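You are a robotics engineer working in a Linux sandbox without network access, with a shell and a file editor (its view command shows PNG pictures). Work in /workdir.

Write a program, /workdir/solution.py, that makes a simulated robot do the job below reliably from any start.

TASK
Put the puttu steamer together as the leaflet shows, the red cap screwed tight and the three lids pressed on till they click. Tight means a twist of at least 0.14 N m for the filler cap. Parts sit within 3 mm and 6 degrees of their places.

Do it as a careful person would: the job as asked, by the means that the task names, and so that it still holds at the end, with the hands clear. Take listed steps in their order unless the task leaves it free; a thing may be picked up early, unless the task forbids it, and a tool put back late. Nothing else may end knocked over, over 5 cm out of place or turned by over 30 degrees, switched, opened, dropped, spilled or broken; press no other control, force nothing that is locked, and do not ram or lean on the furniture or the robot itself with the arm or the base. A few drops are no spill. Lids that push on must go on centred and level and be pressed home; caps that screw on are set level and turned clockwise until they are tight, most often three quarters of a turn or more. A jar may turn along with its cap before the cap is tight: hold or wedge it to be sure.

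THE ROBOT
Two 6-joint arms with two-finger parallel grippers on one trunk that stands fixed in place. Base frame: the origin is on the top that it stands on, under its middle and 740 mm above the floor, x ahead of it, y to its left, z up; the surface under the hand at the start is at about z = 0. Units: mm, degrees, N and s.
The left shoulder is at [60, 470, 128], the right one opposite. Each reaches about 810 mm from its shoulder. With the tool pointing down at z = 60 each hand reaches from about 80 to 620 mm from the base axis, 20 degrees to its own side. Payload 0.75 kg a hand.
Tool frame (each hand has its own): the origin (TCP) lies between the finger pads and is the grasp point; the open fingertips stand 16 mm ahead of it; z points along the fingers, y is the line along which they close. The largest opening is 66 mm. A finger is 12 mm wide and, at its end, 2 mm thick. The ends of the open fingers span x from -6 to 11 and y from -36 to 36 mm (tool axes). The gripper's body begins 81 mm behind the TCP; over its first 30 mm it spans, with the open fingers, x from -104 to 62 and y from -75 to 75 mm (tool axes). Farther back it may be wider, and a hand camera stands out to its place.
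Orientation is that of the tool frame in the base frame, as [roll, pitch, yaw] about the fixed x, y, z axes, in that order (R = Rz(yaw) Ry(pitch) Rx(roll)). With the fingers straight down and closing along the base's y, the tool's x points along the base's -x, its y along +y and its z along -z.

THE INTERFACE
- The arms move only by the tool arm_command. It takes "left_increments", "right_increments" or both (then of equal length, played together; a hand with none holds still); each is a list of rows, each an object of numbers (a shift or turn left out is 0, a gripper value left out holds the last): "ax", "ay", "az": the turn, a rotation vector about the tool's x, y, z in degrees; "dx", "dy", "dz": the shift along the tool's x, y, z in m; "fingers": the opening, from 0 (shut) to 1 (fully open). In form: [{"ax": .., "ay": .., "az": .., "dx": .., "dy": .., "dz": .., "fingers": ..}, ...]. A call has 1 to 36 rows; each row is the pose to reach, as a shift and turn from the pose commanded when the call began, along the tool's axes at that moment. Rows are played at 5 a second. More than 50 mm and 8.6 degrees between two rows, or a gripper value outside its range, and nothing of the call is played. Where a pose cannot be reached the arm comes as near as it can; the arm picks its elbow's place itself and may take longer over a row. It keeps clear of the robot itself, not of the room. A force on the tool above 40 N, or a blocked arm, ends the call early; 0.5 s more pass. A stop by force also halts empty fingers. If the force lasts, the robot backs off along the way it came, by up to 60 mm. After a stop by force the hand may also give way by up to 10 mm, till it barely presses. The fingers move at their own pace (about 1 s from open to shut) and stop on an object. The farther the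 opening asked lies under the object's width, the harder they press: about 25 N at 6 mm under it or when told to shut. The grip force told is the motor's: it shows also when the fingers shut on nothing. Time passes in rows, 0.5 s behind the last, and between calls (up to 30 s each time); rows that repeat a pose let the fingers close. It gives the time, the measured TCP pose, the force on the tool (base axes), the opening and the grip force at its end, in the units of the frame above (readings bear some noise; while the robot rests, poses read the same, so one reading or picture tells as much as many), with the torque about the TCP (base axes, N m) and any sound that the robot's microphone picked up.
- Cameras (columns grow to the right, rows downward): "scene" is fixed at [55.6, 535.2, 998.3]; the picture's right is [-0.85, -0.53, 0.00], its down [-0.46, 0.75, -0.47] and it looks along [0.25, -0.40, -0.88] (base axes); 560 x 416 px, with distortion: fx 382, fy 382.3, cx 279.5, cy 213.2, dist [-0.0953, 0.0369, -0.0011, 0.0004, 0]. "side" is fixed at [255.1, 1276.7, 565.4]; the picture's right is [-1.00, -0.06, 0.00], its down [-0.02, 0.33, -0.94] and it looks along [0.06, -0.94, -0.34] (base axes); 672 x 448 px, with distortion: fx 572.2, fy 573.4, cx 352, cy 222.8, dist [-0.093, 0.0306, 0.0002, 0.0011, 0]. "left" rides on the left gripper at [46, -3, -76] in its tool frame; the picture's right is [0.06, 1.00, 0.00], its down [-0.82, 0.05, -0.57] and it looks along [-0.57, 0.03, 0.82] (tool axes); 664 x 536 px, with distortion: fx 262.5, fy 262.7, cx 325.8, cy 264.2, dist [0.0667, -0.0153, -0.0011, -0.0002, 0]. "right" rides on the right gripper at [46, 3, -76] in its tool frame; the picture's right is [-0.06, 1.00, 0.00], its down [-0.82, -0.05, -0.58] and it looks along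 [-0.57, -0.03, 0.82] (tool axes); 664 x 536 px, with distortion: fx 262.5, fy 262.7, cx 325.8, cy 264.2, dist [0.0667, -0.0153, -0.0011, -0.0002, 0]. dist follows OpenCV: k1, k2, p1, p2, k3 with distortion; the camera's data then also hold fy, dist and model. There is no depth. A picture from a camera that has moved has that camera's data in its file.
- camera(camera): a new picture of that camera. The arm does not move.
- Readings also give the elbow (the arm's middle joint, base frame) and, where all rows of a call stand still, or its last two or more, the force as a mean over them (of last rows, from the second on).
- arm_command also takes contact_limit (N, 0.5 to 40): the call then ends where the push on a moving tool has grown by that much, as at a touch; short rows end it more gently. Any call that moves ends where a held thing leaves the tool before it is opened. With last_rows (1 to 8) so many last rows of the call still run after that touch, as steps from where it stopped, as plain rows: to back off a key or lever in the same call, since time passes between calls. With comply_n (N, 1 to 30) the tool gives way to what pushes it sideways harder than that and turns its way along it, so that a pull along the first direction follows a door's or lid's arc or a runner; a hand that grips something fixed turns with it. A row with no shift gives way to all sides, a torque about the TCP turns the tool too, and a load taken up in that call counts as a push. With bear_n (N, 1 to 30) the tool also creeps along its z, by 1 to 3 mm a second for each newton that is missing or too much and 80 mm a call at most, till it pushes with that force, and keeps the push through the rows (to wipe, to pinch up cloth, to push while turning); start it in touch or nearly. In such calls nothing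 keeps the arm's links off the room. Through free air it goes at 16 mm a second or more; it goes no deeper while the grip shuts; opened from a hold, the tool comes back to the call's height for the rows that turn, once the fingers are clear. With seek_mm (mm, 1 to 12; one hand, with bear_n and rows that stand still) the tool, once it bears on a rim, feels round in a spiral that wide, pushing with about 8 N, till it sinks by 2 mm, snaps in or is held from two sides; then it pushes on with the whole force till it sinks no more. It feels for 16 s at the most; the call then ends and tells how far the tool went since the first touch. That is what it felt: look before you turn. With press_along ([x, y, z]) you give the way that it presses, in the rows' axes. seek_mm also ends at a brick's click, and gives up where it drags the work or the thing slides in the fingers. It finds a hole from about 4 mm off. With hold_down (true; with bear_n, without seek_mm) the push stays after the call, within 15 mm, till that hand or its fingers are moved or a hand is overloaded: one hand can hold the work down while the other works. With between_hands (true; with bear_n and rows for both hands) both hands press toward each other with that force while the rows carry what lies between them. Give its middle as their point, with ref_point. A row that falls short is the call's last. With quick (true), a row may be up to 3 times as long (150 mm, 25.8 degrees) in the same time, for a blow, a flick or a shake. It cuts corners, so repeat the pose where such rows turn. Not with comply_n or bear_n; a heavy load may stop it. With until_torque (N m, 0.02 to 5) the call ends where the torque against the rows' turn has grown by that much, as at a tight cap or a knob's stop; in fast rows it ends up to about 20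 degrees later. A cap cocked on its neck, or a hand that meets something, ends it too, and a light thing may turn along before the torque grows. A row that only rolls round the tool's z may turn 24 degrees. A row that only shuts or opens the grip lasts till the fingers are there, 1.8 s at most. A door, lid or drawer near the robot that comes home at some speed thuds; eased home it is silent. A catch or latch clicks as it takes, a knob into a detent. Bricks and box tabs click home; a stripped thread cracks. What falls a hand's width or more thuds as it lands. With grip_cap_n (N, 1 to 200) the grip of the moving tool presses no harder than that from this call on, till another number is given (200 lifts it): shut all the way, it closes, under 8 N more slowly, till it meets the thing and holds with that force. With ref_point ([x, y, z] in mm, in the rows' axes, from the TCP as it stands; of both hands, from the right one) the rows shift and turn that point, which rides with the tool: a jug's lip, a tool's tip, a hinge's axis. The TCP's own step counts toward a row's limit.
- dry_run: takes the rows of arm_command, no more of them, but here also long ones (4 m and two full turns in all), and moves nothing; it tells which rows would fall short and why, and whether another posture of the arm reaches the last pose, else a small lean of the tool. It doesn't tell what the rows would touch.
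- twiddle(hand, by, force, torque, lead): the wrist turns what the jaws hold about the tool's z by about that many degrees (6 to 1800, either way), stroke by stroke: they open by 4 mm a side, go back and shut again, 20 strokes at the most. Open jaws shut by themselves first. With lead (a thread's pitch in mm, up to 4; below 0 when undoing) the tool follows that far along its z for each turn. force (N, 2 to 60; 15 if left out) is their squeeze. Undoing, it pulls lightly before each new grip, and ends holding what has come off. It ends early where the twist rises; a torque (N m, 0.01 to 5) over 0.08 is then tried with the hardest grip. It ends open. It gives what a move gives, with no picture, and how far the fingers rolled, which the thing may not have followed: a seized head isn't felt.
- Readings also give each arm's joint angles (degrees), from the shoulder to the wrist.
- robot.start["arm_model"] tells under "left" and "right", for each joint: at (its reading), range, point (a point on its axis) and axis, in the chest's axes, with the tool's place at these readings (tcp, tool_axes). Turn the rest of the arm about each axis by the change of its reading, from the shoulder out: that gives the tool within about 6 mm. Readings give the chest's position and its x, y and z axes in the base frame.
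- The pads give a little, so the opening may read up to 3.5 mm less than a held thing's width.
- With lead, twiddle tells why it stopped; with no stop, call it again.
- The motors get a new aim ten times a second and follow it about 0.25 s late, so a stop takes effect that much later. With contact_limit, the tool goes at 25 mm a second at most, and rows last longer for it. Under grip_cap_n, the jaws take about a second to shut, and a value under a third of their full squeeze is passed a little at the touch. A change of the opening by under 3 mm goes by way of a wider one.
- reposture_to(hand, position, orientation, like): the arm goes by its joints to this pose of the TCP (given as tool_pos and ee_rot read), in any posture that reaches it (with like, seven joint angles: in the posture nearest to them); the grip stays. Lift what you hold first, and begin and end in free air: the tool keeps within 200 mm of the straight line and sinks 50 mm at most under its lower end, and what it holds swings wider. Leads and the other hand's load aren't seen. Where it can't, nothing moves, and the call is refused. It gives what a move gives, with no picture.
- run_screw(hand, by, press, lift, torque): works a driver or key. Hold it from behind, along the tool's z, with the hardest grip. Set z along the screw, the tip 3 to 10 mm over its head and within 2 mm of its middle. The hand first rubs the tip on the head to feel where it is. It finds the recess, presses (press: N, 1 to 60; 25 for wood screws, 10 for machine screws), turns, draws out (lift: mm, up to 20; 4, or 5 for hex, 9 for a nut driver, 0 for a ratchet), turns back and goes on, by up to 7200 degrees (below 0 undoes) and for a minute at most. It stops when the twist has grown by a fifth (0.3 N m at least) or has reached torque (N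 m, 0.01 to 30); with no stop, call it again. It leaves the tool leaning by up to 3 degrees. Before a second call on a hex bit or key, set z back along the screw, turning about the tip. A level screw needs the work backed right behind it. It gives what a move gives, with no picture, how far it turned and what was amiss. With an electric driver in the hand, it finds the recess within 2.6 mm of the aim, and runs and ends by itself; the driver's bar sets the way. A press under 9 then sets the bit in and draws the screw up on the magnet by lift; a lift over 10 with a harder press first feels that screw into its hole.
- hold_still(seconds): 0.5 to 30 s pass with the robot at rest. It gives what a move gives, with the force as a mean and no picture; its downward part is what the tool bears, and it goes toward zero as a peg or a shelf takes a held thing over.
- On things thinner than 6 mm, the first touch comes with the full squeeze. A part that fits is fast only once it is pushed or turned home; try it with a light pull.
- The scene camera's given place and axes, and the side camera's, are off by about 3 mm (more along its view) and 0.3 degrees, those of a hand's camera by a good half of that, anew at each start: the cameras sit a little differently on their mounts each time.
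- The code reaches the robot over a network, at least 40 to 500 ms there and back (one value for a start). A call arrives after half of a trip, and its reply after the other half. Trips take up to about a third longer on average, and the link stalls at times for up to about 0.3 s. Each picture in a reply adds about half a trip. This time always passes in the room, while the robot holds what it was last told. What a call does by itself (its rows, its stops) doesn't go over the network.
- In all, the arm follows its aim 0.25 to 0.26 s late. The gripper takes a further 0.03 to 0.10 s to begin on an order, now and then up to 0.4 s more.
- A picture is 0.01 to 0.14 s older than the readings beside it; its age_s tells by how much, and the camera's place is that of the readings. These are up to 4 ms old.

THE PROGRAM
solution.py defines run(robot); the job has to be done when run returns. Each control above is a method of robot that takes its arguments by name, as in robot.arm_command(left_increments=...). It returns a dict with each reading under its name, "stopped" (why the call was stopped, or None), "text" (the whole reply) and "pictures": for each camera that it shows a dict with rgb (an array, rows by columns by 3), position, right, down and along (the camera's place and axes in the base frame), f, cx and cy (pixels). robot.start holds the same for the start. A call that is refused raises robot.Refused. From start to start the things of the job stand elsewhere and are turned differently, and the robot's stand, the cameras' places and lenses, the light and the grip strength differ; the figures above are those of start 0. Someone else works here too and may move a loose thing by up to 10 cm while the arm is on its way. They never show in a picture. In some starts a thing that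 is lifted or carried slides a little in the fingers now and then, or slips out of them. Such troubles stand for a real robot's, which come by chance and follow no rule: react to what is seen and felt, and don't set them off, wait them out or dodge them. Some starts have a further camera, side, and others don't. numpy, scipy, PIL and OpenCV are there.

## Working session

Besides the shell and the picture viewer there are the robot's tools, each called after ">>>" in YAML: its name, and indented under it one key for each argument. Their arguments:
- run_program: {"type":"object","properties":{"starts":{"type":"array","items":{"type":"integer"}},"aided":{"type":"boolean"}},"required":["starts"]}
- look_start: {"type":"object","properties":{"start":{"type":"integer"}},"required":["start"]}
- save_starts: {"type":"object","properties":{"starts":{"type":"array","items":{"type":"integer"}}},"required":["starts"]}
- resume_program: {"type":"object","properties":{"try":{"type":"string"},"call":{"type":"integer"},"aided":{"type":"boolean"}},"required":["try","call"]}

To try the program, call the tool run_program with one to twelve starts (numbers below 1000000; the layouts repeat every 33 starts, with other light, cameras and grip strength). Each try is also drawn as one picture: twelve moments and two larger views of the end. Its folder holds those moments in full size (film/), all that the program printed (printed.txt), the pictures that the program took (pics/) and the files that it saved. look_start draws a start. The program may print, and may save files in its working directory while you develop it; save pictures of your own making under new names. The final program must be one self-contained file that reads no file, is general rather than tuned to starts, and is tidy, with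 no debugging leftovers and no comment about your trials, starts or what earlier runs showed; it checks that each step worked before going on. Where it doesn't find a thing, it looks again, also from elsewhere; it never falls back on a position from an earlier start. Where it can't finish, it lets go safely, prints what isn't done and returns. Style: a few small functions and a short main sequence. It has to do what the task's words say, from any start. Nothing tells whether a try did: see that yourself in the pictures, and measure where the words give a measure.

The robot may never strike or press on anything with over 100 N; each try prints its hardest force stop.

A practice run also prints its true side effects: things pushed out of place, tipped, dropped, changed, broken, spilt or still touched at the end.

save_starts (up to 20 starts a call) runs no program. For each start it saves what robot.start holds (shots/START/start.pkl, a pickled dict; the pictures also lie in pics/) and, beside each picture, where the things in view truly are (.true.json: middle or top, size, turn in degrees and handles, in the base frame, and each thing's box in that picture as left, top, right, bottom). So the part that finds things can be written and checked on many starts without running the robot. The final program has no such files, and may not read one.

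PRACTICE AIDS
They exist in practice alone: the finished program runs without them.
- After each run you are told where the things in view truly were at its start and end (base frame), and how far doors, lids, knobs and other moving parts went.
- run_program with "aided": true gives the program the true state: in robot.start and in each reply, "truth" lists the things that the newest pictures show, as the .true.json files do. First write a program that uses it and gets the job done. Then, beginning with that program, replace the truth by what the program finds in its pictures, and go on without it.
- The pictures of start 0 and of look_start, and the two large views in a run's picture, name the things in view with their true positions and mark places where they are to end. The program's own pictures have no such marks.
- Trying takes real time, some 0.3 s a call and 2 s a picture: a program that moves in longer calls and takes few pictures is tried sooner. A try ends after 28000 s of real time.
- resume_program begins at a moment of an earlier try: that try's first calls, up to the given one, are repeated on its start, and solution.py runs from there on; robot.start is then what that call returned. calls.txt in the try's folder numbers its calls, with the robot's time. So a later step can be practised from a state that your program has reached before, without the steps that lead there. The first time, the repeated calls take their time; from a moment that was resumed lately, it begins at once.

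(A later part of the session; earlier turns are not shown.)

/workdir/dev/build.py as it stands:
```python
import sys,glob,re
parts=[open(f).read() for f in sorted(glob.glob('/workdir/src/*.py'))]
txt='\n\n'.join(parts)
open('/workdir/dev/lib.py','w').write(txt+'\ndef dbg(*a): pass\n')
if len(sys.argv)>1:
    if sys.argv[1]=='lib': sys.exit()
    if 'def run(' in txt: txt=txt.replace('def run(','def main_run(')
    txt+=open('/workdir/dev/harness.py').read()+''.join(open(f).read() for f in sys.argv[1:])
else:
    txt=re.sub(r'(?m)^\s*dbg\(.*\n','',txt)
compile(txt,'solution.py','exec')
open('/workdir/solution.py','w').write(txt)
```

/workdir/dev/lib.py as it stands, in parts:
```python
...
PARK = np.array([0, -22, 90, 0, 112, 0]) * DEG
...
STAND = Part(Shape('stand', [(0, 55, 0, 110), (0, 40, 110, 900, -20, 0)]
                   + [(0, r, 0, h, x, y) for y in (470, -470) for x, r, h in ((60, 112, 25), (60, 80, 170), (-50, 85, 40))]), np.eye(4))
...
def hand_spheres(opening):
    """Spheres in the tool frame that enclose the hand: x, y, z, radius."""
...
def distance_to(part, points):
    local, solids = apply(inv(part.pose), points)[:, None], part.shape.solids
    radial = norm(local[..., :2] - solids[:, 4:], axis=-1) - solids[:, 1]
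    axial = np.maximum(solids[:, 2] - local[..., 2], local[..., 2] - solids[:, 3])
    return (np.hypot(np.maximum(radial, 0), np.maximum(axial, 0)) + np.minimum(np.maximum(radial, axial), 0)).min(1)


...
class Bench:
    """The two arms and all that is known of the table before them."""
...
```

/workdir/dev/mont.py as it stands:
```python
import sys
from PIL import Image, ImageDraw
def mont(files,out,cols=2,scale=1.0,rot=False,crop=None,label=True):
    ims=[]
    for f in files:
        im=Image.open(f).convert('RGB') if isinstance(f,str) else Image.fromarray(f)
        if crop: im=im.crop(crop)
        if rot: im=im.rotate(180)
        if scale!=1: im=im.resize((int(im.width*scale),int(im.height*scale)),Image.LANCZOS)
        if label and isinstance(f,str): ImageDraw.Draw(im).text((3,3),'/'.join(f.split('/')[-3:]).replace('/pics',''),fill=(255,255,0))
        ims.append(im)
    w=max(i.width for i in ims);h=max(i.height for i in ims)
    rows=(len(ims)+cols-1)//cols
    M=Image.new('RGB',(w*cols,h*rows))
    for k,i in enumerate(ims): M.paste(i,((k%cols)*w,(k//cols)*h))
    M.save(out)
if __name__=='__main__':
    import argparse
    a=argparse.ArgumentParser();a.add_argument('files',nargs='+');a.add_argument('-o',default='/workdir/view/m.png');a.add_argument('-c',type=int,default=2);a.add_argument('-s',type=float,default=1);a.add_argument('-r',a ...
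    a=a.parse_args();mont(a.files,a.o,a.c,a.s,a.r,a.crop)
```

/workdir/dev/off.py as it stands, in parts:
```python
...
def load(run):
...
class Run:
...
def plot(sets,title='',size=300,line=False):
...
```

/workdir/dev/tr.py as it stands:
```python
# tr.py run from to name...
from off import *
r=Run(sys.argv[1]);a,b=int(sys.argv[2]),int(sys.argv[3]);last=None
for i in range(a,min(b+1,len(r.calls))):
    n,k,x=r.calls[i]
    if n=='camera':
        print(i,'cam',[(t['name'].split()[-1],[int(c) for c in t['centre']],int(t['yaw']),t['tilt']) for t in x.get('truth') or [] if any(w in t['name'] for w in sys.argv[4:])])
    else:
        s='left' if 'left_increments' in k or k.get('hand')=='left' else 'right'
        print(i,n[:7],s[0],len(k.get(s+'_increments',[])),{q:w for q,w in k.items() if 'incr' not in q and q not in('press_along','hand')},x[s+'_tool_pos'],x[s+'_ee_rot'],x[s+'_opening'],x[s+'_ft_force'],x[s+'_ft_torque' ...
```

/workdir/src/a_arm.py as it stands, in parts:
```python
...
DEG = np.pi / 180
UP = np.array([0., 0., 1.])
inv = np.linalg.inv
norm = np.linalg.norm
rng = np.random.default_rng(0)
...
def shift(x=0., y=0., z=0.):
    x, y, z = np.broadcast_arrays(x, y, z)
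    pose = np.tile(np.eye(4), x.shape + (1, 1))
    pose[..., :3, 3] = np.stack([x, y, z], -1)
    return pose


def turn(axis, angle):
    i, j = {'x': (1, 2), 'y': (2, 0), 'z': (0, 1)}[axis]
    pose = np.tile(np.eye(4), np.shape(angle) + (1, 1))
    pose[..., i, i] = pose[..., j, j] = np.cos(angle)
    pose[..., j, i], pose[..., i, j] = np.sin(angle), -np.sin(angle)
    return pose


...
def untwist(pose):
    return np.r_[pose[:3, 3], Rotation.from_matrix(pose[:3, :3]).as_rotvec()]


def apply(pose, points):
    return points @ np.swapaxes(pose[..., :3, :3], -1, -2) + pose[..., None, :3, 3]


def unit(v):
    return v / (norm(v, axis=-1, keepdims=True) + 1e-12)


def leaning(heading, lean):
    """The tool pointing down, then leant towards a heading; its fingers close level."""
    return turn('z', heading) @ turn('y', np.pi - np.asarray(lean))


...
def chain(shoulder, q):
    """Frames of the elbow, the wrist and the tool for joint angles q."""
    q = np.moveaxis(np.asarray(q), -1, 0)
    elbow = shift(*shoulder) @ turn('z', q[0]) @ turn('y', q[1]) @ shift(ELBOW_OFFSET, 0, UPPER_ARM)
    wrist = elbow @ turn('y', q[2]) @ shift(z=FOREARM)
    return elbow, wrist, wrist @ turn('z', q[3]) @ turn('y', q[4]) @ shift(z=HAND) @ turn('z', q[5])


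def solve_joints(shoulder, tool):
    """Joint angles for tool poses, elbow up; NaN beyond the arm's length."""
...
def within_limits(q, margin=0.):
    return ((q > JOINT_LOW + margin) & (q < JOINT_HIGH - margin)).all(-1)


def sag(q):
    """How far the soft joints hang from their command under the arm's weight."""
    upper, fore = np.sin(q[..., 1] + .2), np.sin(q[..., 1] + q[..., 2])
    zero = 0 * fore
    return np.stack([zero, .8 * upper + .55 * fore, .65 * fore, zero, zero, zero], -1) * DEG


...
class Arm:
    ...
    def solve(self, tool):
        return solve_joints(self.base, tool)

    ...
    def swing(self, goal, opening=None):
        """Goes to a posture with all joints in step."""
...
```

View /workdir/view/a.png

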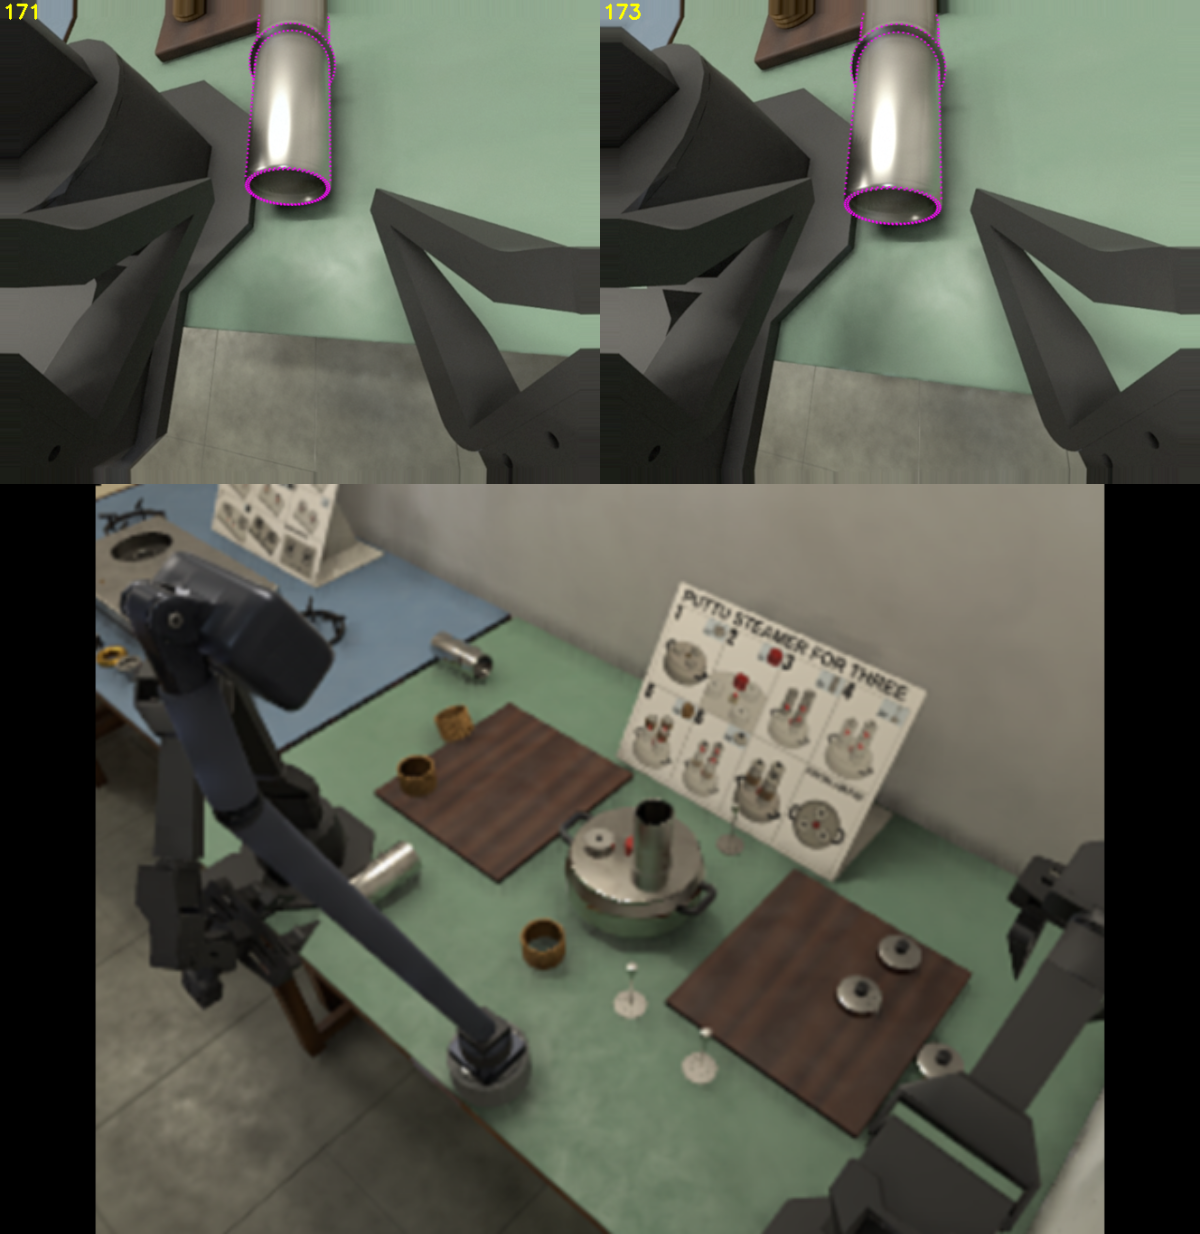

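```bash
cd /workdir; cp -r src bak/src_ctx5_start; cat > dev/e6.py <<'E'
def experiment(robot):
    bench=Bench(robot)
    out=[]
    r2=np.random.default_rng(int(abs(robot.start['left_tool_pos'][0])*10))
    for arm in bench.arms:
        arm.swing(PARK)
    for n in range(500):
        arm=bench.arms[n%2]; side=1 if arm.side=='left' else -1
        trunk=n%10>=8
        while True:
            th=r2.uniform(-140,60)*DEG*side
            d=np.array([np.cos(th),np.sin(th),0])
            c=arm.shoulder*[1,1,0]
            if trunk:
                th=r2.uniform(-60,120)*DEG*side; d=np.array([np.cos(th),np.sin(th),0]); c=np.zeros(3)
            z=r2.uniform(10,70)
            R=leaning(r2.uniform(-np.pi,np.pi),r2.uniform(0,60)*DEG)@turn('z',r2.choice([0,np.pi]))
            rs=np.arange(240,70,-5)-40*trunk
            poses=shift(*(c+rs[:,None]*d+z*UP).T)@R
            q=arm.solve(poses)
            if within_limits(q[:26],3*DEG).all() and np.abs(np.diff(q[:26],axis=0)).max()<.2: break
        opening=float(r2.choice([1.,1.,.3]))
        start=chain(arm.shoulder,arm.motors+arm.play-sag(arm.motors))[2]
        rel=inv(start)@np.concatenate([shift(z=150)@poses[:1],poses])
        rows=[dict(zip(('dx','dy','dz','ax','ay','az'),map(float,untwist(p)/[1e3,1e3,1e3,DEG,DEG,DEG])),fingers=opening) for p in rel]
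        try:
            r=robot._r.dry_run(**{arm.side+'_increments':rows})
            text=r['text']
        except robot.Refused as e:
            text='REFUSED '+str(e)
        if n<3: print(text[:700])
        out.append((arm.side,poses,opening,text,trunk))
        if n%50==49: _pk.dump(out,open('dry.pkl','wb'))
E
python3 dev/build.py dev/e6.py
```

```text
(no output)
```

>>> run_program:
  starts: [14,5]
  aided: true

```text
start 14: the program ran to its end; ended at 88 s after 502 calls; force stops 0; side effects: none; picture: runs/014_start14/film.png
truly, at the start (base frame, mm): puttu steamer middle [344.0, 55.0, 50.0], turned -88.0 degrees; puttu tube middle [552.0, 653.0, 28.0], turned -5.0 degrees; stemmed sieve middle [509.0, 3.0, 44.0], turned 2.0 degrees; coir grip middle [407.0, 511.0, 29.0], turned -29.0 degrees; puttu tube middle [94.0, 335.0, 28.0], turned -88.0 degrees; stemmed sieve middle [188.0, -67.0, 44.0], turned 133.0 degrees; coir grip middle [275.0, 453.0, 32.0], turned -38.0 degrees; puttu tube middle [320.0, 257.0, 75.0], turned -47.0 degrees; stemmed sieve middle [173.0, -192.0, 44.0], turned -126.0 degrees; coir grip middle [174.0, 76.0, 20.0], turned 85.0 degrees; filler cap middle [176.0, -277.0, 10.0], turned -117.0 degrees; vented lid middle [480.0, -298.0, 28.0], turned 28.0 degrees; vented lid middle [371.0, -419.0, 16.0], turned -5.0 degrees; vented lid middle [384.0, -291.0, 28.0], turned 108.0 degrees; tube board middle [372.0, 355.0, 6.0], turned -90.0 degrees; sieve board middle [372.0, -245.0, 6.0], turned -90.0 degrees
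truly, at the end (base frame, mm): puttu steamer middle [344.0, 55.0, 50.0], turned -88.0 degrees; puttu tube middle [552.0, 653.0, 28.0], turned -5.0 degrees; stemmed sieve middle [509.0, 3.0, 44.0], turned 2.0 degrees; coir grip middle [407.0, 511.0, 29.0], turned -29.0 degrees; puttu tube middle [94.0, 335.0, 28.0], turned -88.0 degrees; stemmed sieve middle [188.0, -67.0, 44.0], turned 133.0 degrees; coir grip middle [275.0, 453.0, 32.0], turned -38.0 degrees; puttu tube middle [320.0, 257.0, 75.0], turned -47.0 degrees; stemmed sieve middle [173.0, -192.0, 44.0], turned -126.0 degrees; coir grip middle [174.0, 76.0, 20.0], turned 85.0 degrees; filler cap middle [176.0, -277.0, 10.0], turned -117.0 degrees; vented lid middle [480.0, -298.0, 28.0], turned 28.0 degrees; vented lid middle [371.0, -419.0, 16.0], turned -5.0 degrees; vented lid middle [384.0, -291.0, 28.0], turned 108.0 degrees; tube board middle [372.0, 355.0, 6.0], turned -90.0 degrees; sieve board middle [372.0, -245.0, 6.0], turned -90.0 degrees
left hand would fall short: row 16, 17, 18, 19, 20, 21, 22, 23, 24, 25, 26, 27, 28, 29, 30, 31, 32, 33, 34, 35 (row 16: the arm would meet the robot's body; short by 4.0 mm and 0.0 degrees; no clear posture reaches the last pose from here)
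right hand would fall short: row 18, 19, 20, 21, 22, 23, 24, 25, 26, 27, 28, 29, 30, 31, 32, 33, 34, 35 (row 18: the arm would meet the robot's body; short by 8.0 mm and 0.0 degrees; no clear posture reaches the last pose from here)
left hand would fall short: row 1, 2, 3, 4, 5, 6, 7, 8, 9, 10, 11, 12, 13, 14, 15, 16, 17, 18, 19, 20, 21, 22, 23, 24, 25, 26, 27, 28, 29, 30, 31, 32, 33, 34, 35 (row 1: joint 6 at its end (1 is at the shoulder); short by 124.0 mm and 59.0 degrees; no clear posture reaches the last pose from here)

start 5: the program ran to its end; ended at 189 s after 502 calls; force stops 0; side effects: none; picture: runs/014_start5/film.png
truly, at the start (base frame, mm): puttu steamer middle [375.0, -41.0, 50.0], turned -93.0 degrees; puttu tube middle [449.0, 313.0, 75.0], turned -142.0 degrees; stemmed sieve middle [473.0, -535.0, 44.0], turned 177.0 degrees; coir grip middle [357.0, 355.0, 32.0], turned 170.0 degrees; puttu tube middle [73.0, 275.0, 28.0], turned 89.0 degrees; stemmed sieve middle [335.0, -348.0, 56.0], turned 52.0 degrees; coir grip middle [320.0, 177.0, 32.0], turned -9.0 degrees; puttu tube middle [479.0, 210.0, 75.0], turned -133.0 degrees; stemmed sieve middle [420.0, -268.0, 56.0], turned -35.0 degrees; coir grip middle [219.0, 328.0, 32.0], turned 162.0 degrees; filler cap middle [217.0, -30.0, 10.0], turned -61.0 degrees; vented lid middle [514.0, -324.0, 28.0], turned 94.0 degrees; vented lid middle [192.0, -372.0, 22.0], turned 97.0 degrees; vented lid middle [388.0, -528.0, 16.0], turned -49.0 degrees; tube board middle [367.0, 269.0, 6.0], turned -91.0 degrees; steamer leaflet middle [644.0, -67.0, 133.0], turned -91.0 degrees
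truly, at the end (base frame, mm): puttu steamer middle [375.0, -41.0, 50.0], turned -93.0 degrees; puttu tube middle [449.0, 313.0, 75.0], turned -142.0 degrees; stemmed sieve middle [473.0, -535.0, 44.0], turned 177.0 degrees; coir grip middle [357.0, 355.0, 32.0], turned 170.0 degrees; puttu tube middle [73.0, 275.0, 28.0], turned 89.0 degrees; stemmed sieve middle [335.0, -348.0, 56.0], turned 52.0 degrees; coir grip middle [320.0, 177.0, 32.0], turned -9.0 degrees; puttu tube middle [479.0, 210.0, 75.0], turned -133.0 degrees; stemmed sieve middle [420.0, -268.0, 56.0], turned -35.0 degrees; coir grip middle [219.0, 328.0, 32.0], turned 162.0 degrees; filler cap middle [217.0, -30.0, 10.0], turned -61.0 degrees; vented lid middle [514.0, -324.0, 28.0], turned 94.0 degrees; vented lid middle [192.0, -372.0, 22.0], turned 97.0 degrees; vented lid middle [388.0, -528.0, 16.0], turned -49.0 degrees; sieve board middle [372.0, -345.0, 6.0], turned -90.0 degrees; tube board middle [367.0, 269.0, 6.0], turned -91.0 degrees
left hand would fall short: row 7, 8, 9, 10, 11, 12, 13, 14, 15, 16, 17, 18, 19, 20, 21, 22, 23, 24, 25, 26, 27, 28, 29, 30, 31, 32, 33, 34, 35 (row 7: the arm would meet the robot's body; short by 6.0 mm and 0.0 degrees; no clear posture reaches the last pose from here)
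right hand would fall short: row 1, 2, 3, 4, 5, 6, 7, 8, 9, 10, 11, 12, 13, 14, 15, 16, 17, 18, 19, 20, 21, 22, 23, 24, 25, 26, 27, 28, 29, 30, 31, 32, 33, 34, 35 (row 1: joint 6 at its end (1 is at the shoulder); short by 46.0 mm and 34.0 degrees; no clear posture reaches the last pose from here)
left hand would fall short: row 19, 20, 21, 22, 23, 24, 25, 26, 27, 28, 29, 30, 31, 32, 33, 34, 35 (row 19: the arm would meet the robot's body; short by 5.0 mm and 0.0 degrees; no clear posture reaches the last pose from here)
```

```bash
cd /workdir/dev; cat > t_dry.py <<'E'
from off import *
import re,collections
D=[];why=collections.Counter()
for s in (14,5):
    for side,poses,op,text,trunk in pickle.load(open(f'/workdir/runs/014_start{s}/dry.pkl','rb')):
        m=re.search(r'\(row (\d+): ([^;]*); short by ([\d.]+) mm and ([\d.]+)',text)
        why[(m[2][:40],int(m[1])<=2) if m else text[:40]]+=1
        if m and 'body' in m[2] and int(m[1])>2:
            k=int(m[1])-2;sh=float(m[3])
            d=unit(poses[0,:3,3]-poses[1,:3,3])
            p=shift(*(d*sh))@poses[k]
            D.append((side,p,op,trunk,sh,float(m[4])))
pickle.dump(D,open('/workdir/dev/dry_pts.pkl','wb'))
if __name__=='__main__':
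    for k,v in why.most_common(): print(k,v)
    print(len(D),np.percentile([d[4] for d in D],[5,50,95]))
    ims=[]
    for trunk in (False,True):
      for op in (1.,.3):
        S=[d for d in D if d[3]==trunk and d[2]==op]
        P=np.array([d[1][:3,3]*[1,1 if d[0]=='left' else -1,1] for d in S])
        ims.append(plot([(P[m,0],P[m,1]) for m in (P[:,2]<30,(P[:,2]>=30)&(P[:,2]<50),P[:,2]>=50)],f'{trunk} {op}',400))
    mont(ims,'/workdir/view/a.png',4)
E
python3 t_dry.py
```

```text
("the arm would meet the robot's body", False) 836
('joint 6 at its end (1 is at the shoulder', True) 134
('joint 5 at its end (1 is at the shoulder', True) 21
('the arm is stretched', True) 8
("the arm would meet the robot's body", True) 1
836 [3. 5. 8.]
```

View /workdir/view/a.png

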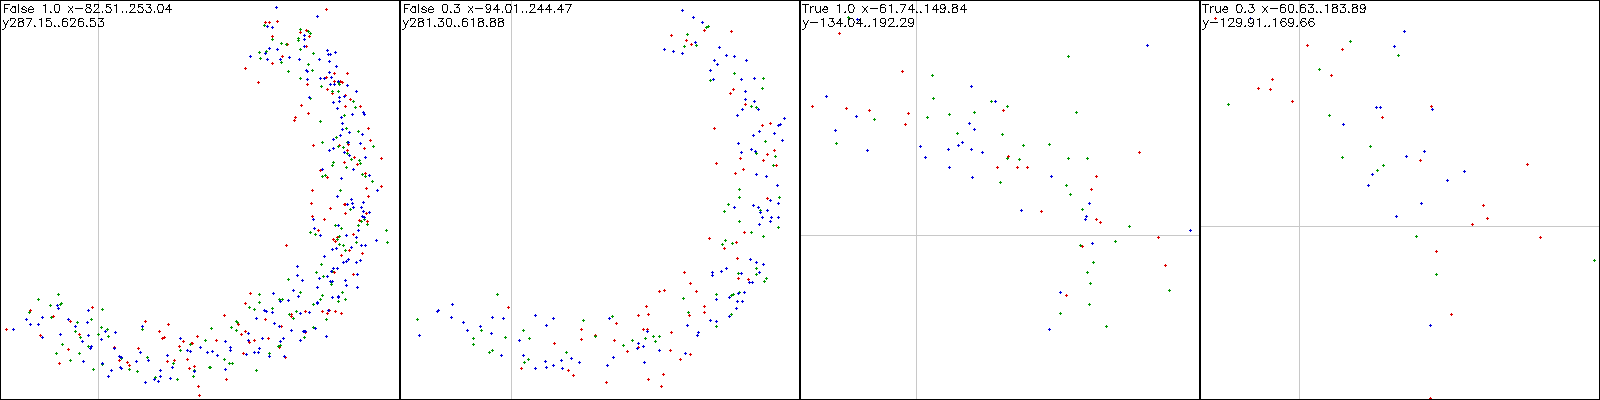

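```bash
cd /workdir/dev; cat > t_dry2.py <<'E'
from off import *
D=pickle.load(open('/workdir/dev/dry_pts.pkl','rb'))
def pts(d,op):
    side,p=d[:2];s=1 if side=='left' else -1
    sh=np.array([60,470*s,128.]);q=solve_joints(sh,p);elbow,wrist,tool=chain(sh,q)
    S=hand_spheres(op)
    P=np.r_[apply(tool,S[:,:3]),apply(wrist,np.outer([0,-75,-150,-225],UP))]
    return P*[1,s,1],np.r_[S[:,3],42,42,42,42],q
for trunk in (False,True):
  for use in ('open','given'):
    S=[d for d in D if d[3]==trunk]
    A=[pts(d,66 if use=='open' else 66*d[2]) for d in S]
    P=np.array([a[0] for a in A]);r=A[0][1]
    old=(distance_to(STAND,P.reshape(-1,3)).reshape(P.shape[:2])-r).min(1)
    c=np.array([0,0] if trunk else [60,470.])
    def gap(v):
        rad=norm(P[...,:2]-c-v[-2:],axis=-1);R=np.interp(P[...,2],[0,40,80,120,170,250],v[:6])
        return rad-R-r
    res=least_squares(lambda v:gap(v).min(1),[130,120,110,100,90,90,0,0] if not trunk else [80]*6+[0,0],loss='soft_l1',f_scale=3)
    g=gap(res.x)
    print(trunk,use,res.x,np.percentile(g.min(1),[2,10,50,90,98]),'old',np.percentile(old,[2,10,50,90,98]))
    if use=='open':
        k=g.argmin(1);import collections
        for name,m in(('fingers',k<56),('carriage',(k>=56)&(k<60)),('rail',(k>=60)&(k<68)),('cam',k==68),('housing',(k==69)|(k==70)),('wrist',k>70)):
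            if m.any(): print('   ',name,m.sum(),np.percentile(g.min(1)[m],[5,50,95]),'z',np.percentile(P[np.arange(len(k)),k,2][m],[5,50,95]))
E
python3 t_dry2.py
```

```text
False open [ 90.03 116.81 114.34 101.29  43.73 -37.54   1.49   2.26] [-14.34  -8.15   0.29   5.42   9.09] old [-11.08  -2.13  13.18  25.02  31.01]
    fingers 546 [-9.59  0.42  6.88] z [37.47 59.97 90.21]
    carriage 124 [-9.16  0.03  7.25] z [ 72.86  98.09 122.63]
    rail 1 [2.85 2.85 2.85] z [81.79 81.79 81.79]
    cam 10 [-22.36 -16.33  -9.38] z [110.59 115.01 119.76]
    housing 1 [-8.45 -8.45 -8.45] z [146.87 146.87 146.87]
    wrist 22 [-3.69 -0.53 15.46] z [383.37 384.1  386.  ]
False given [ 87.65 118.   116.29 101.83  84.8  -36.78   1.61   2.02] [-18.34  -9.69  -0.    14.84  23.1 ] old [-10.48  -0.99  15.56  30.81  38.11]
True open [ 51.85  64.27  34.35  15.49  13.96 -63.87  -6.58  -2.36] [-14.01  -6.79  -0.43   8.44  12.72] old [-40.26 -31.74 -19.4   -0.44   2.67]
    fingers 79 [-6.95 -0.4   4.99] z [29.35 42.2  64.73]
    carriage 2 [-6.59 -3.16  0.26] z [49.34 51.35 53.37]
    rail 22 [-13.72  -3.1    5.19] z [ 93.73 137.02 161.9 ]
    cam 3 [-8.1  -0.5   7.56] z [114.88 120.09 143.15]
    housing 21 [-2.4   8.94 14.71] z [ 93.93 142.11 177.65]
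    wrist 5 [-13.    -4.95   5.28] z [156.2  181.52 200.37]
True given [ 55.58  67.95  34.41  23.44  11.84 -51.66  -9.35  -2.69] [-14.72  -9.46  -0.18  11.14  14.73] old [-40.26 -31.74 -19.05   0.13   3.25]
```

```bash
cd /workdir/dev; cat > t_dry3.py <<'E'
from off import *
D=pickle.load(open('/workdir/dev/dry_pts.pkl','rb'))
def fr(d):
    side,p=d[:2];s=1 if side=='left' else -1
    sh=np.array([60,470*s,128.]);q=solve_joints(sh,p);elbow,wrist,tool=chain(sh,q)
    return tool,wrist,q,s
S=[d for d in D if not d[3]]
A=[fr(d) for d in S];T=np.array([a[0] for a in A]);Q=np.array([a[2] for a in A]);sg=np.array([a[3] for a in A])
T[:,1,3]-=470*sg;T[:,0,3]-=60
keep=Q[:,2]<150*DEG
print(keep.sum(),len(keep),np.percentile(Q[:,2]/DEG,[5,50,95]))
f=np.linspace(0,1,9)[:,None]
def seg(P,a,b):
    t=np.clip(((P-a)@(b-a))/((b-a)@(b-a)+1e-9),0,1);return norm(P-a-t[...,None]*(b-a),axis=-1)
def gap(v):
    a,b=np.array([v[0],0,v[1]]),np.array([v[2],0,v[3]])
    F=v[5:8]+f*(v[8:11]-v[5:8]);F=np.r_[F,F*[1,-1,1]]
    B=v[11:14]+f*(v[14:17]-v[11:14])
    g1=seg(apply(T,F),a,b).min(1)-v[4]
    g2=seg(apply(T,B),a,b).min(1)-v[17]
    return np.c_[g1,g2]
for k in range(6):
    v0=np.array([0,50,-80,50,130,0,40,0,0,50,-60,40,0,-100,-60,0,-110,140.])+rng.normal(size=18)*10*(k>0)
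    res=least_squares(lambda v:np.r_[gap(v).min(1),(v-v0)/100],v0,loss='soft_l1',f_scale=1.5)
    g=gap(res.x);print(res.x.round(),np.percentile(g.min(1),[2,10,25,50,75,90,98]).round(1),np.bincount(g.argmin(1)))
E
python3 t_dry3.py
```

```text
655 704 [133.8  143.9  151.03]
[   8.   53.  -12.   51.  123.    3.   37.   -3.  -27.   68.  -86.   36.   -1. -104.  -60.    0. -110.  134.] [-10.4  -7.   -3.7   0.1   2.9   6.   10.2] [703   1]
[   8.   53.  -12.   52.  123.    3.   37.   -3.  -45.   85. -129.   40.    1. -114.  -55.    1. -118.  121.] [-10.5  -7.   -3.8   0.1   2.8   5.9  10.2] [704]
[   8.   53.  -12.   55.  126.   -0.   33.   -3.    9.   61.  -80.   92.   50. -126.  -57.  -12. -109.  128.] [-10.4  -7.3  -3.8   0.1   3.2   5.9  10.8] [700   4]
[   8.   53.  -12.   52.  123.    3.   37.   -3.  -45.   85. -129.   23.   16.  -95.  -39.  -20.  -91.  137.] [-10.4  -7.   -3.8   0.1   2.8   5.9  10.2] [703   1]
[   9.   53.  -12.   52.  123.    3.   37.   -3.  -39.   78. -114.   24.  -13. -100.  -51.   11. -123.  143.] [-10.4  -7.   -3.8   0.1   2.7   6.   10.2] [703   1]
[   8.   55.  -81.  -52.  124.    3.   37.   -6.  -44.   81. -127.   45.   -2. -118.  -51.  -13. -117.  138.] [-10.9  -7.2  -3.7   0.1   3.    6.2  10.6] [703   1]
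```

```bash
cd /workdir/dev; cat >> t_dry3.py <<'E'
v=res.x;F=np.array([3,37,-3])+f*(np.array([-45,85,-129])-[3,37,-3]);F=np.r_[F,F*[1,-1,1]]
P=apply(T,F);d=seg(P,np.array([8,0,53]),np.array([-12,0,52]));k=d.argmin(1);g=d.min(1)-123;Pk=P[np.arange(len(k)),k]
ang=np.arctan2(Pk[:,1]*sg,Pk[:,0])/DEG;n=np.arange(len(g))
dirs=np.einsum('nij,ni->nj',T[:,:3,:3],unit(Pk*[1,1,0]))
ims=[plot([(x[m],g[m]) for m in(sg>0,sg<0)],t,390) for x,t in((ang,'ang'),(Pk[:,2],'z'),(n,'n'),(np.arctan2(dirs[:,1],dirs[:,0]),'dir'),(dirs[:,2],'dirz'),(k%9+rng.normal(size=len(k))*.1,'k'),(Q[:,2]/DEG,'q3'),(np.array([d[2] for d in S])+rng.normal(size=len(k))*.03,'op'))]
mont(ims,'/workdir/view/a.png',4)
E
sed -i 's/for k in range(6):/for k in range(1):/' t_dry3.py; python3 t_dry3.py
```

```text
655 704 [133.8  143.9  151.03]
[   8.   53.  -12.   51.  123.    3.   37.   -3.  -27.   68.  -86.   36.   -1. -104.  -60.    0. -110.  134.] [-10.4  -7.   -3.7   0.1   2.9   6.   10.2] [703   1]
```

View /workdir/view/a.png

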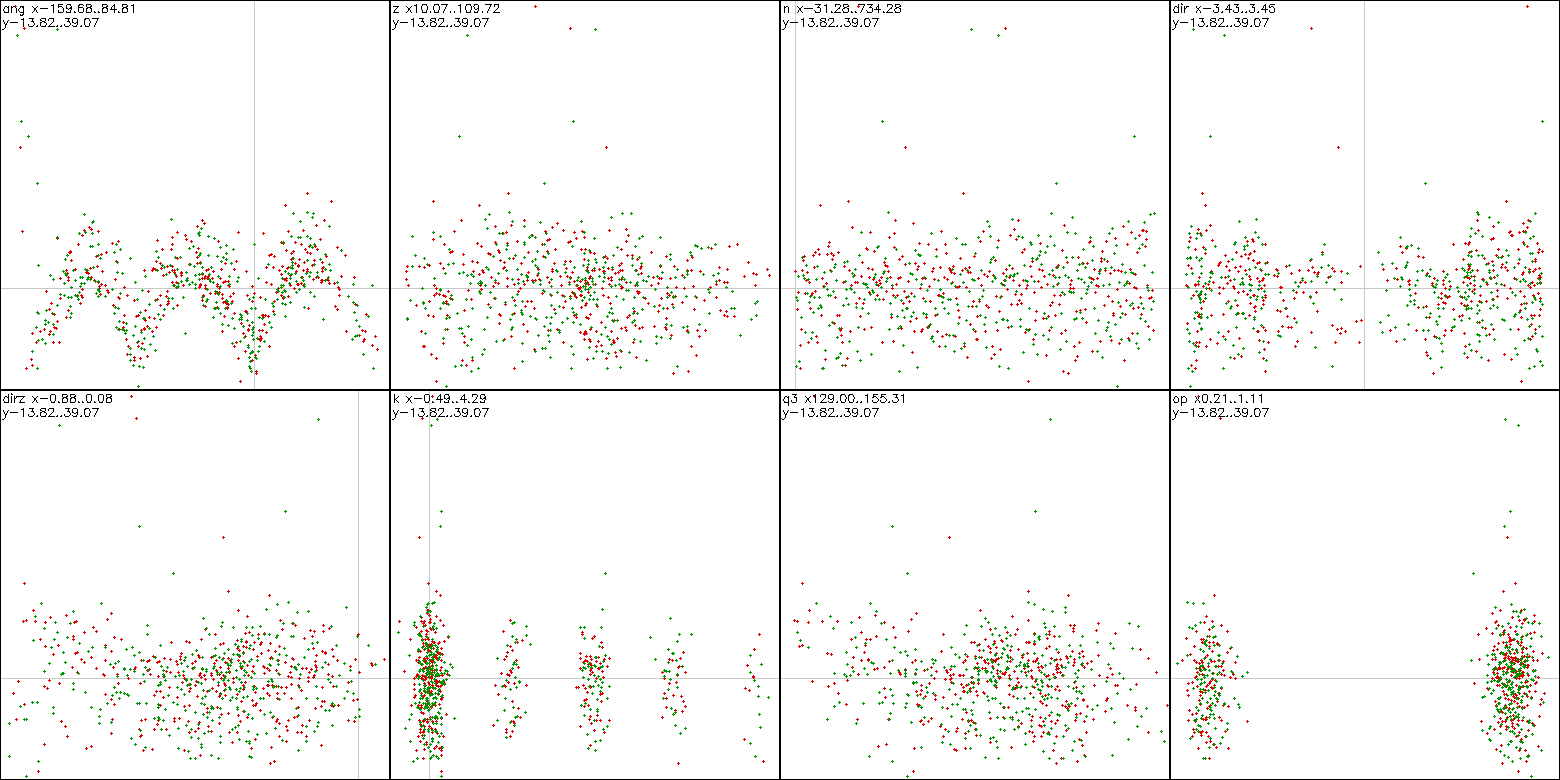

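```bash
cd /workdir/dev; cat > t_dry4.py <<'E'
from off import *
D=pickle.load(open('/workdir/dev/dry_pts.pkl','rb'))
S=[d for d in D if not d[3]]
sg=np.array([1 if d[0]=='left' else -1 for d in S]);T=np.array([d[1] for d in S]);T[:,1,3]-=470*sg;T[:,0,3]-=60
H=hand_spheres(66)[:64];P=apply(T,H[:,:3])
def gap(v,mode):
    C=np.array([(x,y,v[3]) for x in v[:2] for y in (v[2],-v[2])])
    if mode=='cyl': return (norm(P[:,:,None,:2]-C[:,:2],axis=-1).min(-1)-v[4]-H[:,3]+np.maximum(P[...,2]-v[3],0)*1).min(1)
    return (norm(P[:,:,None]-C,axis=-1).min(-1)-v[4]-H[:,3]).min(1)
for mode in('sph','cyl'):
    res=least_squares(lambda v:gap(v,mode),[45,-30,40,50,80.],loss='soft_l1',f_scale=1.5)
    print(mode,res.x.round(1),np.percentile(gap(res.x,mode),[2,10,25,50,75,90,98]).round(1))
E
python3 t_dry4.py; cd ..; for s in 0 6 8 12 17; do echo "--- $s"; grep -E "TROUBLE|CPU|settle|SLID|sliding|EVENT|Trace" runs/013_start$s/dbg.txt | cut -c1-200; done
```

```text
sph [ 23.2 -21.3  16.5  61.6  91.2] [-9.4 -5.9 -2.8  0.   2.7  5.4  9. ]
cyl [ 26.5 -24.3  18.9  88.1  86.3] [-10.9  -6.9  -3.6   0.1   2.7   5.1  11. ]
--- 0
67 160s SLID 0.78 1.00
127 332s EVENT stopped in row 26 (right hand): the torque grew by the amount asked; the commanded pose is now the measured one
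155 372s EVENT stopped in row 3 (right hand): the torque grew by the amount asked; the commanded pose is now the measured one
464 946s EVENT heard: snap
492 994s EVENT heard: snap
518 1036s EVENT heard: snap
528 1052s CPU 81.84 MB 339
--- 6
127 328s EVENT stopped in row 30 (right hand): the torque grew by the amount asked; the commanded pose is now the measured one
412 840s EVENT heard: snap
439 890s EVENT heard: snap
465 936s EVENT heard: snap
475 952s CPU 68.91 MB 337
--- 8
67 176s SLID 0.75 0.95
140 398s EVENT stopped in row 25 (left hand): the torque grew by the amount asked; the commanded pose is now the measured one
164 456s == TROUBLE the pot is not where it was
319 805s Traceback (most recent call last): |   File "solution.py", line 1488, in run |     try: globals().get('experiment',main_run)(rec) |          ~~~~~~~~~~~~~~~~~~~~~~~~~~~~~~~~~~~~^^^^^ |   File
319 805s CPU 62.04 MB 343
--- 12
126 358s EVENT stopped in row 29 (right hand): the torque grew by the amount asked; the commanded pose is now the measured one
438 992s EVENT heard: snap
466 1047s EVENT heard: snap
500 1108s EVENT heard: snap
510 1126s CPU 79.86 MB 335
--- 17
155 433s EVENT stopped in row 11 (left hand): the torque grew by the amount asked; the commanded pose is now the measured one
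573 1415s EVENT heard: snap
600 1472s EVENT heard: snap
628 1530s EVENT heard: snap
638 1550s CPU 166.54 MB 324
```

```bash
cd /workdir; for s in 8 17; do echo "--- $s"; grep -E "stroke|turned|step|shut|at grip" runs/013_start$s/dbg.txt | head -42 | cut -c1-170; done
```

```text
--- 8
52 146s at grip [-0.8  0.6 -0.1 -0.1 -0.  -0.3]
53 148s shut 28.30 21.90 [2.  1.  4.7]
73 187s == stroke left 10.00 35
81 207s at grip [ 0.7  0.6  0.9 -0.2 -0.1 -0.2]
82 209s shut 29.00 22.00 [  7.1 -12.4   1.4]
83 221s turned [ 6.  -2.8 84.4] [-12.4  12.1   0.5] [-13. -27.  13.] False
87 231s == stroke left 10.00 35
94 246s at grip [ 1.2 -0.4 -0.7  0.2  0.   0.2]
95 248s shut 28.30 21.90 [  8.1 -14.1   1.5]
96 261s turned [ 3.5 -4.9 84.3] [-10.7  12.2   0.2] [-25. -39.  10.] False
100 270s == stroke left 0.00 64
108 289s at grip [ 0.7 -1.1 -0.5  0.1  0.2  0. ]
109 291s shut 28.40 22.20 [  7.7 -12.3   0.4]
111 309s turned [ 1.7 -2.  83.8] [ 2.1 -5.9  9.3] [ 33. -11.  13.] False
115 318s == stroke left 0.00 64
123 339s at grip [-0.5  0.2 -0.6 -0.1  0.1  0.1]
124 340s shut 29.00 21.90 [  9.1 -12.    1. ]
126 358s turned [ 2.9  0.8 82.4] [ 5.7 -6.1  8.4] [33. -2.  9.] False
130 366s == stroke left 0.00 64
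138 388s at grip [ 0.1 -0.2  0.3  0.1 -0.  -0.2]
139 389s shut 28.40 22.40 [  9.  -12.2   0.3]
142 401s step [ 365.    22.6  105.2  -22.2 -177.9   -0.4] [-2.2  4.3 12.5] [  2. -13.  11.] [-105.0, -1.0]
143 403s step [ 365.1   22.6  105.2  -22.8 -177.7   -0.3] [-4.1  4.1 12.2] [ -6. -15.  29.] [-105.0, -1.0]
144 404s step [ 365.1   22.5  105.1  -24.7 -177.3   -0.5] [-4.2  4.2 12. ] [-22.  -5.  34.] [-105.0, -2.0]
145 405s step [ 365.1   22.5  105.1  -25.9 -177.2   -0.3] [ 4.1 -6.7 16.9] [18. 14. 31.] [-105.0, -3.0]
146 406s step [ 365.1   22.4  105.   -27.6 -177.    -0.3] [ 3.7 -6.7 17.2] [17. 11. 33.] [-105.0, -4.0]
146 406s turned [ 2.4 -1.7 81.9] [ 3.7 -6.7 17.2] [17. 11. 33.] True
158 441s at grip [ 0.5 -0.5  1.1 -0.  -0.2 -0.2]
159 443s shut 50.20 21.40 [-1.1  2.5  5. ]
227 622s at grip [ 0.2 -0.   0.9 -0.   0.1  0.3]
228 625s shut 50.40 22.20 [ 0.1 -1.5  5.6]
254 677s at grip [ 3.2 -0.1  2.2 -0.2  0.7 -0.2]
255 678s shut 49.90 22.10 [-0.4 -0.3  5.5]
282 730s at grip [ 3.1 -0.4  3.9  0.1  0.8  0.4]
283 731s shut 50.40 21.50 [-2.5  8.5  0.6]
311 791s at grip [-1.5 -2.2  0.1  0.2 -0.4  0. ]
312 792s shut 10.40 22.20 [-4.1 -2.  -0.3]
--- 17
53 160s at grip [-0.  -1.   0.1 -0.   0.   0.3]
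54 162s shut 28.50 33.70 [-5.3 -1.2  0. ]
85 220s == stroke left 0.00 64
93 240s at grip [-1.4  0.9  0.8 -0.1 -0.4 -0.3]
94 242s shut 28.50 33.00 [ 6.5 -7.1 -0.4]
96 258s turned [-0.9  1.5 84.7] [ 1.3 -2.8  8.3] [-5. -2. 11.] False
100 266s == stroke left 10.00 37
108 285s at grip [ 0.2 -0.1  0.3  0.4  0.   0. ]
109 286s shut 28.20 33.10 [-1.2  1.8 -1.2]
111 298s turned [-0.3  4.1 83.4] [-8.8  8.6 -0.2] [-38. -19.  11.] False
115 305s == stroke left 0.00 64
123 325s at grip [-0.5 -0.8  1.7  0.2  0.  -0. ]
124 327s shut 28.80 32.90 [ 1.  -0.3  0.4]
126 346s turned [-0.1  0.6 82.8] [ 5.8 -7.  10.1] [13. 12. 13.] False
130 354s == stroke left 0.00 64
138 376s at grip [-0.6  0.3  0.3 -0.1 -0.   0.1]
139 377s shut 28.50 33.50 [ 10.  -13.2   1.1]
141 398s turned [-0.1  2.8 81.5] [-4.   4.5  0.2] [-10.  -8.   9.] False
145 406s == stroke left 0.00 64
153 428s at grip [ 0.8 -0.6 -2.5  0.2  0.2 -0.2]
154 429s shut 28.80 33.00 [ 5.2 -5.6  0.1]
157 437s step [ 416.8   58.2  107.9   89.6 -155.8    0.3] [-1.4  1.4 13.6] [ -2. -10.  10.] [-97.0, 125.0]
158 438s step [ 416.8   58.2  107.8   88.6 -156.2    0.4] [ 0.2 -0.1 12.9] [ 4.  4. 31.] [-97.0, 125.0]
159 439s step [ 416.9   58.2  107.7   87.4 -156.6    0.5] [ 0.5  1.4 13.7] [ 5.  3. 27.] [-97.0, 125.0]
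160 441s step [ 416.9   58.2  107.5   86.  -157.3    0.5] [ 0.5  0.1 15. ] [-7. 14. 29.] [-97.0, 125.0]
161 442s step [ 416.8   58.5  107.5   85.1 -157.9    0.5] [ 2.1  0.1 15.2] [-5. 15. 25.] [-97.0, 125.0]
162 443s step [ 416.8   58.5  107.3   83.3 -158.9    0.5] [ 6.7 -6.5 17.2] [ 3. 15. 23.] [-97.0, 125.0]
163 445s step [ 416.8   58.5  107.1   81.8 -159.5    0.7] [ 4.9 -6.3 17.3] [-5. 14. 21.] [-97.0, 125.0]
164 446s step [ 417.    58.3  107.    80.5 -160.2    0.7] [ 5.4 -5.3 15.8] [-6. 13. 27.] [-97.0, 125.0]
165 447s step [ 417.1   58.3  106.9   79.5 -160.7    0.7] [ 5.  -5.8 16.7] [-3. 14. 25.] [-97.0, 125.0]
166 449s step [ 417.1   58.1  106.8   77.6 -161.6    0.3] [-1.9  3.  12.2] [-19.   0.  29.] [-97.0, 125.0]
167 450s step [ 417.2   58.1  106.7   76.6 -162.     0.3] [ 0.2  1.7 12.3] [-14.   4.  29.] [-97.0, 125.0]
168 451s step [ 417.2   58.1  106.7   75.1 -162.7    0.2] [-1.1  1.4 12.9] [-9.  9. 34.] [-97.0, 124.0]
169 452s step [ 417.3   58.1  106.6   73.7 -163.4    0.2] [-1.1  0.8 13.1] [-6. 10. 38.] [-97.0, 124.0]
169 452s turned [-1.2  2.5 79.9] [-1.1  0.8 13.1] [-6. 10. 38.] True
181 480s at grip [ 1.9 -0.   1.2  0.2  0.3 -0.1]
182 482s shut 50.20 33.00 [-0.1  0.2  5.7]
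208 537s at grip [ 1.4 -0.5  0.7  0.1  0.2 -0.3]
209 539s shut 50.20 32.60 [ 0.9 -0.3  3.6]
237 610s at grip [-0.7  0.1 -0.4 -0.  -0.2 -0.2]
238 612s shut 49.60 33.00 [ 0.9 -2.3  3.3]
259 663s at grip [ 0.   0.5 -0.6 -0.  -0.2  0.3]
```

```bash
cd /workdir/dev; cat > t_pot.py <<'E'
from off import *
for name in sys.argv[1:]:
    r=Run(name);last=None;print(name)
    for i,(n,k,x) in enumerate(r.calls):
        p=[t for t in x.get('truth') or [] if 'steamer' in t['name'] and 'leaflet' not in t['name']]
        if p:
            v=np.r_[p[0]['centre'][:2],p[0]['yaw']]
            if last is None or np.abs(v-last).max()>1.5:
                s='left' if 'left_increments' in k else 'right'
                print('  ',i,n[:6],len(k.get(s+'_increments',[])),k.get('until_torque',''),v if last is None else v-last);last=v
E
python3 t_pot.py 013_start8 013_start17 013_start0 013_start6 013_start12 013_start14; python3 tr.py 013_start8 79 86 | grep -v cam | cut -c1-200;  python3 tr.py 013_start8 108 112 | grep -v cam | cut -c1-200
```

```text
013_start8
   0 start 0  [372.   5. -90.]
   83 arm_co 35 0.1 [-3.  5. -1.]
   96 arm_co 35 0.1 [-1.  6. -2.]
   110 arm_co 33 0.1 [-1.  2. -2.]
   125 arm_co 33 0.1 [-4.  3. -2.]
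   126 arm_co 32 0.1 [ 1. -2.  1.]
   140 arm_co 33 0.1 [-3.  3. -9.]
013_start17
   0 start 0  [421.  48. -90.]
   95 arm_co 33 0.1 [-3.  1.  0.]
   111 arm_co 19 0.1 [-2.  3.  0.]
   140 arm_co 33 0.1 [-4.  4. -3.]
   141 arm_co 32 0.1 [ 3. -2.  0.]
   155 arm_co 33 0.1 [-3.  2. -4.]
013_start0
   0 start 0  [324. -46. 162.]
   82 arm_co 33 0.1 [-2. -4. -1.]
   83 arm_co 32 0.1 [1. 2. 0.]
   112 arm_co 33 0.1 [-1. -2.  0.]
   254 arm_co 9  [-1. -1.  2.]
013_start6
   0 start 0  [321. -30. -89.]
   82 arm_co 33 0.1 [-2. -3. -1.]
   97 arm_co 33 0.1 [-1. -3. -1.]
   127 arm_co 33 0.1 [ 0. -2. -1.]
013_start12
   0 start 0  [400. -76. -86.]
   81 arm_co 33 0.1 [-3. -2. -1.]
   82 arm_co 32 0.1 [2. 1. 1.]
013_start14
   0 start 0  [344.  55. -88.]
79 arm_com l 2 {} [371.5, 5.4, 123.1] [178.6, 11.1, -150.1] 39.1 [-3.5, 8.6, -3.4] [-0.07, 0.02, -0.07]
80 arm_com l 5 {} [371.4, 3.4, 111.7] [178.9, 10.6, -150.7] 39.1 [9.1, -16.1, 2.0] [0.09, 0.02, 0.09]
81 arm_com l 6 {} [373.1, 6.9, 105.0] [178.8, 10.7, -150.3] 39.1 [7.7, -14.1, 2.0] [0.02, 0.11, -0.06]
82 arm_com l 2 {} [373.6, 6.6, 105.1] [179.0, 10.6, -150.3] 29.0 [7.1, -12.4, 1.4] [0.17, -0.04, -0.02]
83 arm_com l 35 {'until_torque': 0.1} [368.1, 9.5, 103.2] [-178.4, 7.7, 40.0] 28.8 [-12.4, 12.1, 0.5] [-0.13, -0.27, 0.13]
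84 arm_com l 5 {} [368.2, 9.5, 103.2] [-178.4, 7.7, 40.0] 28.8 [2.2, -5.5, 1.2] [-0.07, -0.13, -0.08]
85 arm_com l 2 {} [368.4, 9.3, 103.2] [-178.5, 7.7, 40.0] 38.9 [1.9, -3.0, 1.4] [0.06, 0.04, -0.05]
86 arm_com l 10 {} [373.8, 15.4, 153.8] [-178.4, 7.5, 40.4] 38.9 [-8.4, 12.0, -4.8] [-0.04, -0.1, -0.03]
108 arm_com l 7 {} [369.4, 19.2, 105.6] [-179.5, 0.9, -75.5] 39.1 [8.0, -13.1, 2.8] [0.09, 0.07, 0.07]
109 arm_com l 2 {} [368.5, 19.1, 105.3] [-179.6, 0.7, -75.6] 28.4 [7.7, -12.3, 0.4] [0.14, 0.0, 0.07]
110 arm_com l 33 {'until_torque': 0.1} [369.4, 17.4, 104.8] [179.1, -1.8, 124.7] 28.4 [-7.7, 8.9, 1.0] [0.02, -0.11, 0.13]
111 arm_com l 32 {'until_torque': 0.1} [366.3, 19.8, 104.0] [-178.4, 0.8, -30.8] 28.4 [2.1, -5.9, 9.3] [0.33, -0.11, 0.13]
112 arm_com l 5 {} [366.1, 20.2, 104.1] [-178.5, 1.0, -30.8] 28.3 [-5.5, 7.9, 0.5] [-0.38, -0.04, -0.02]
```

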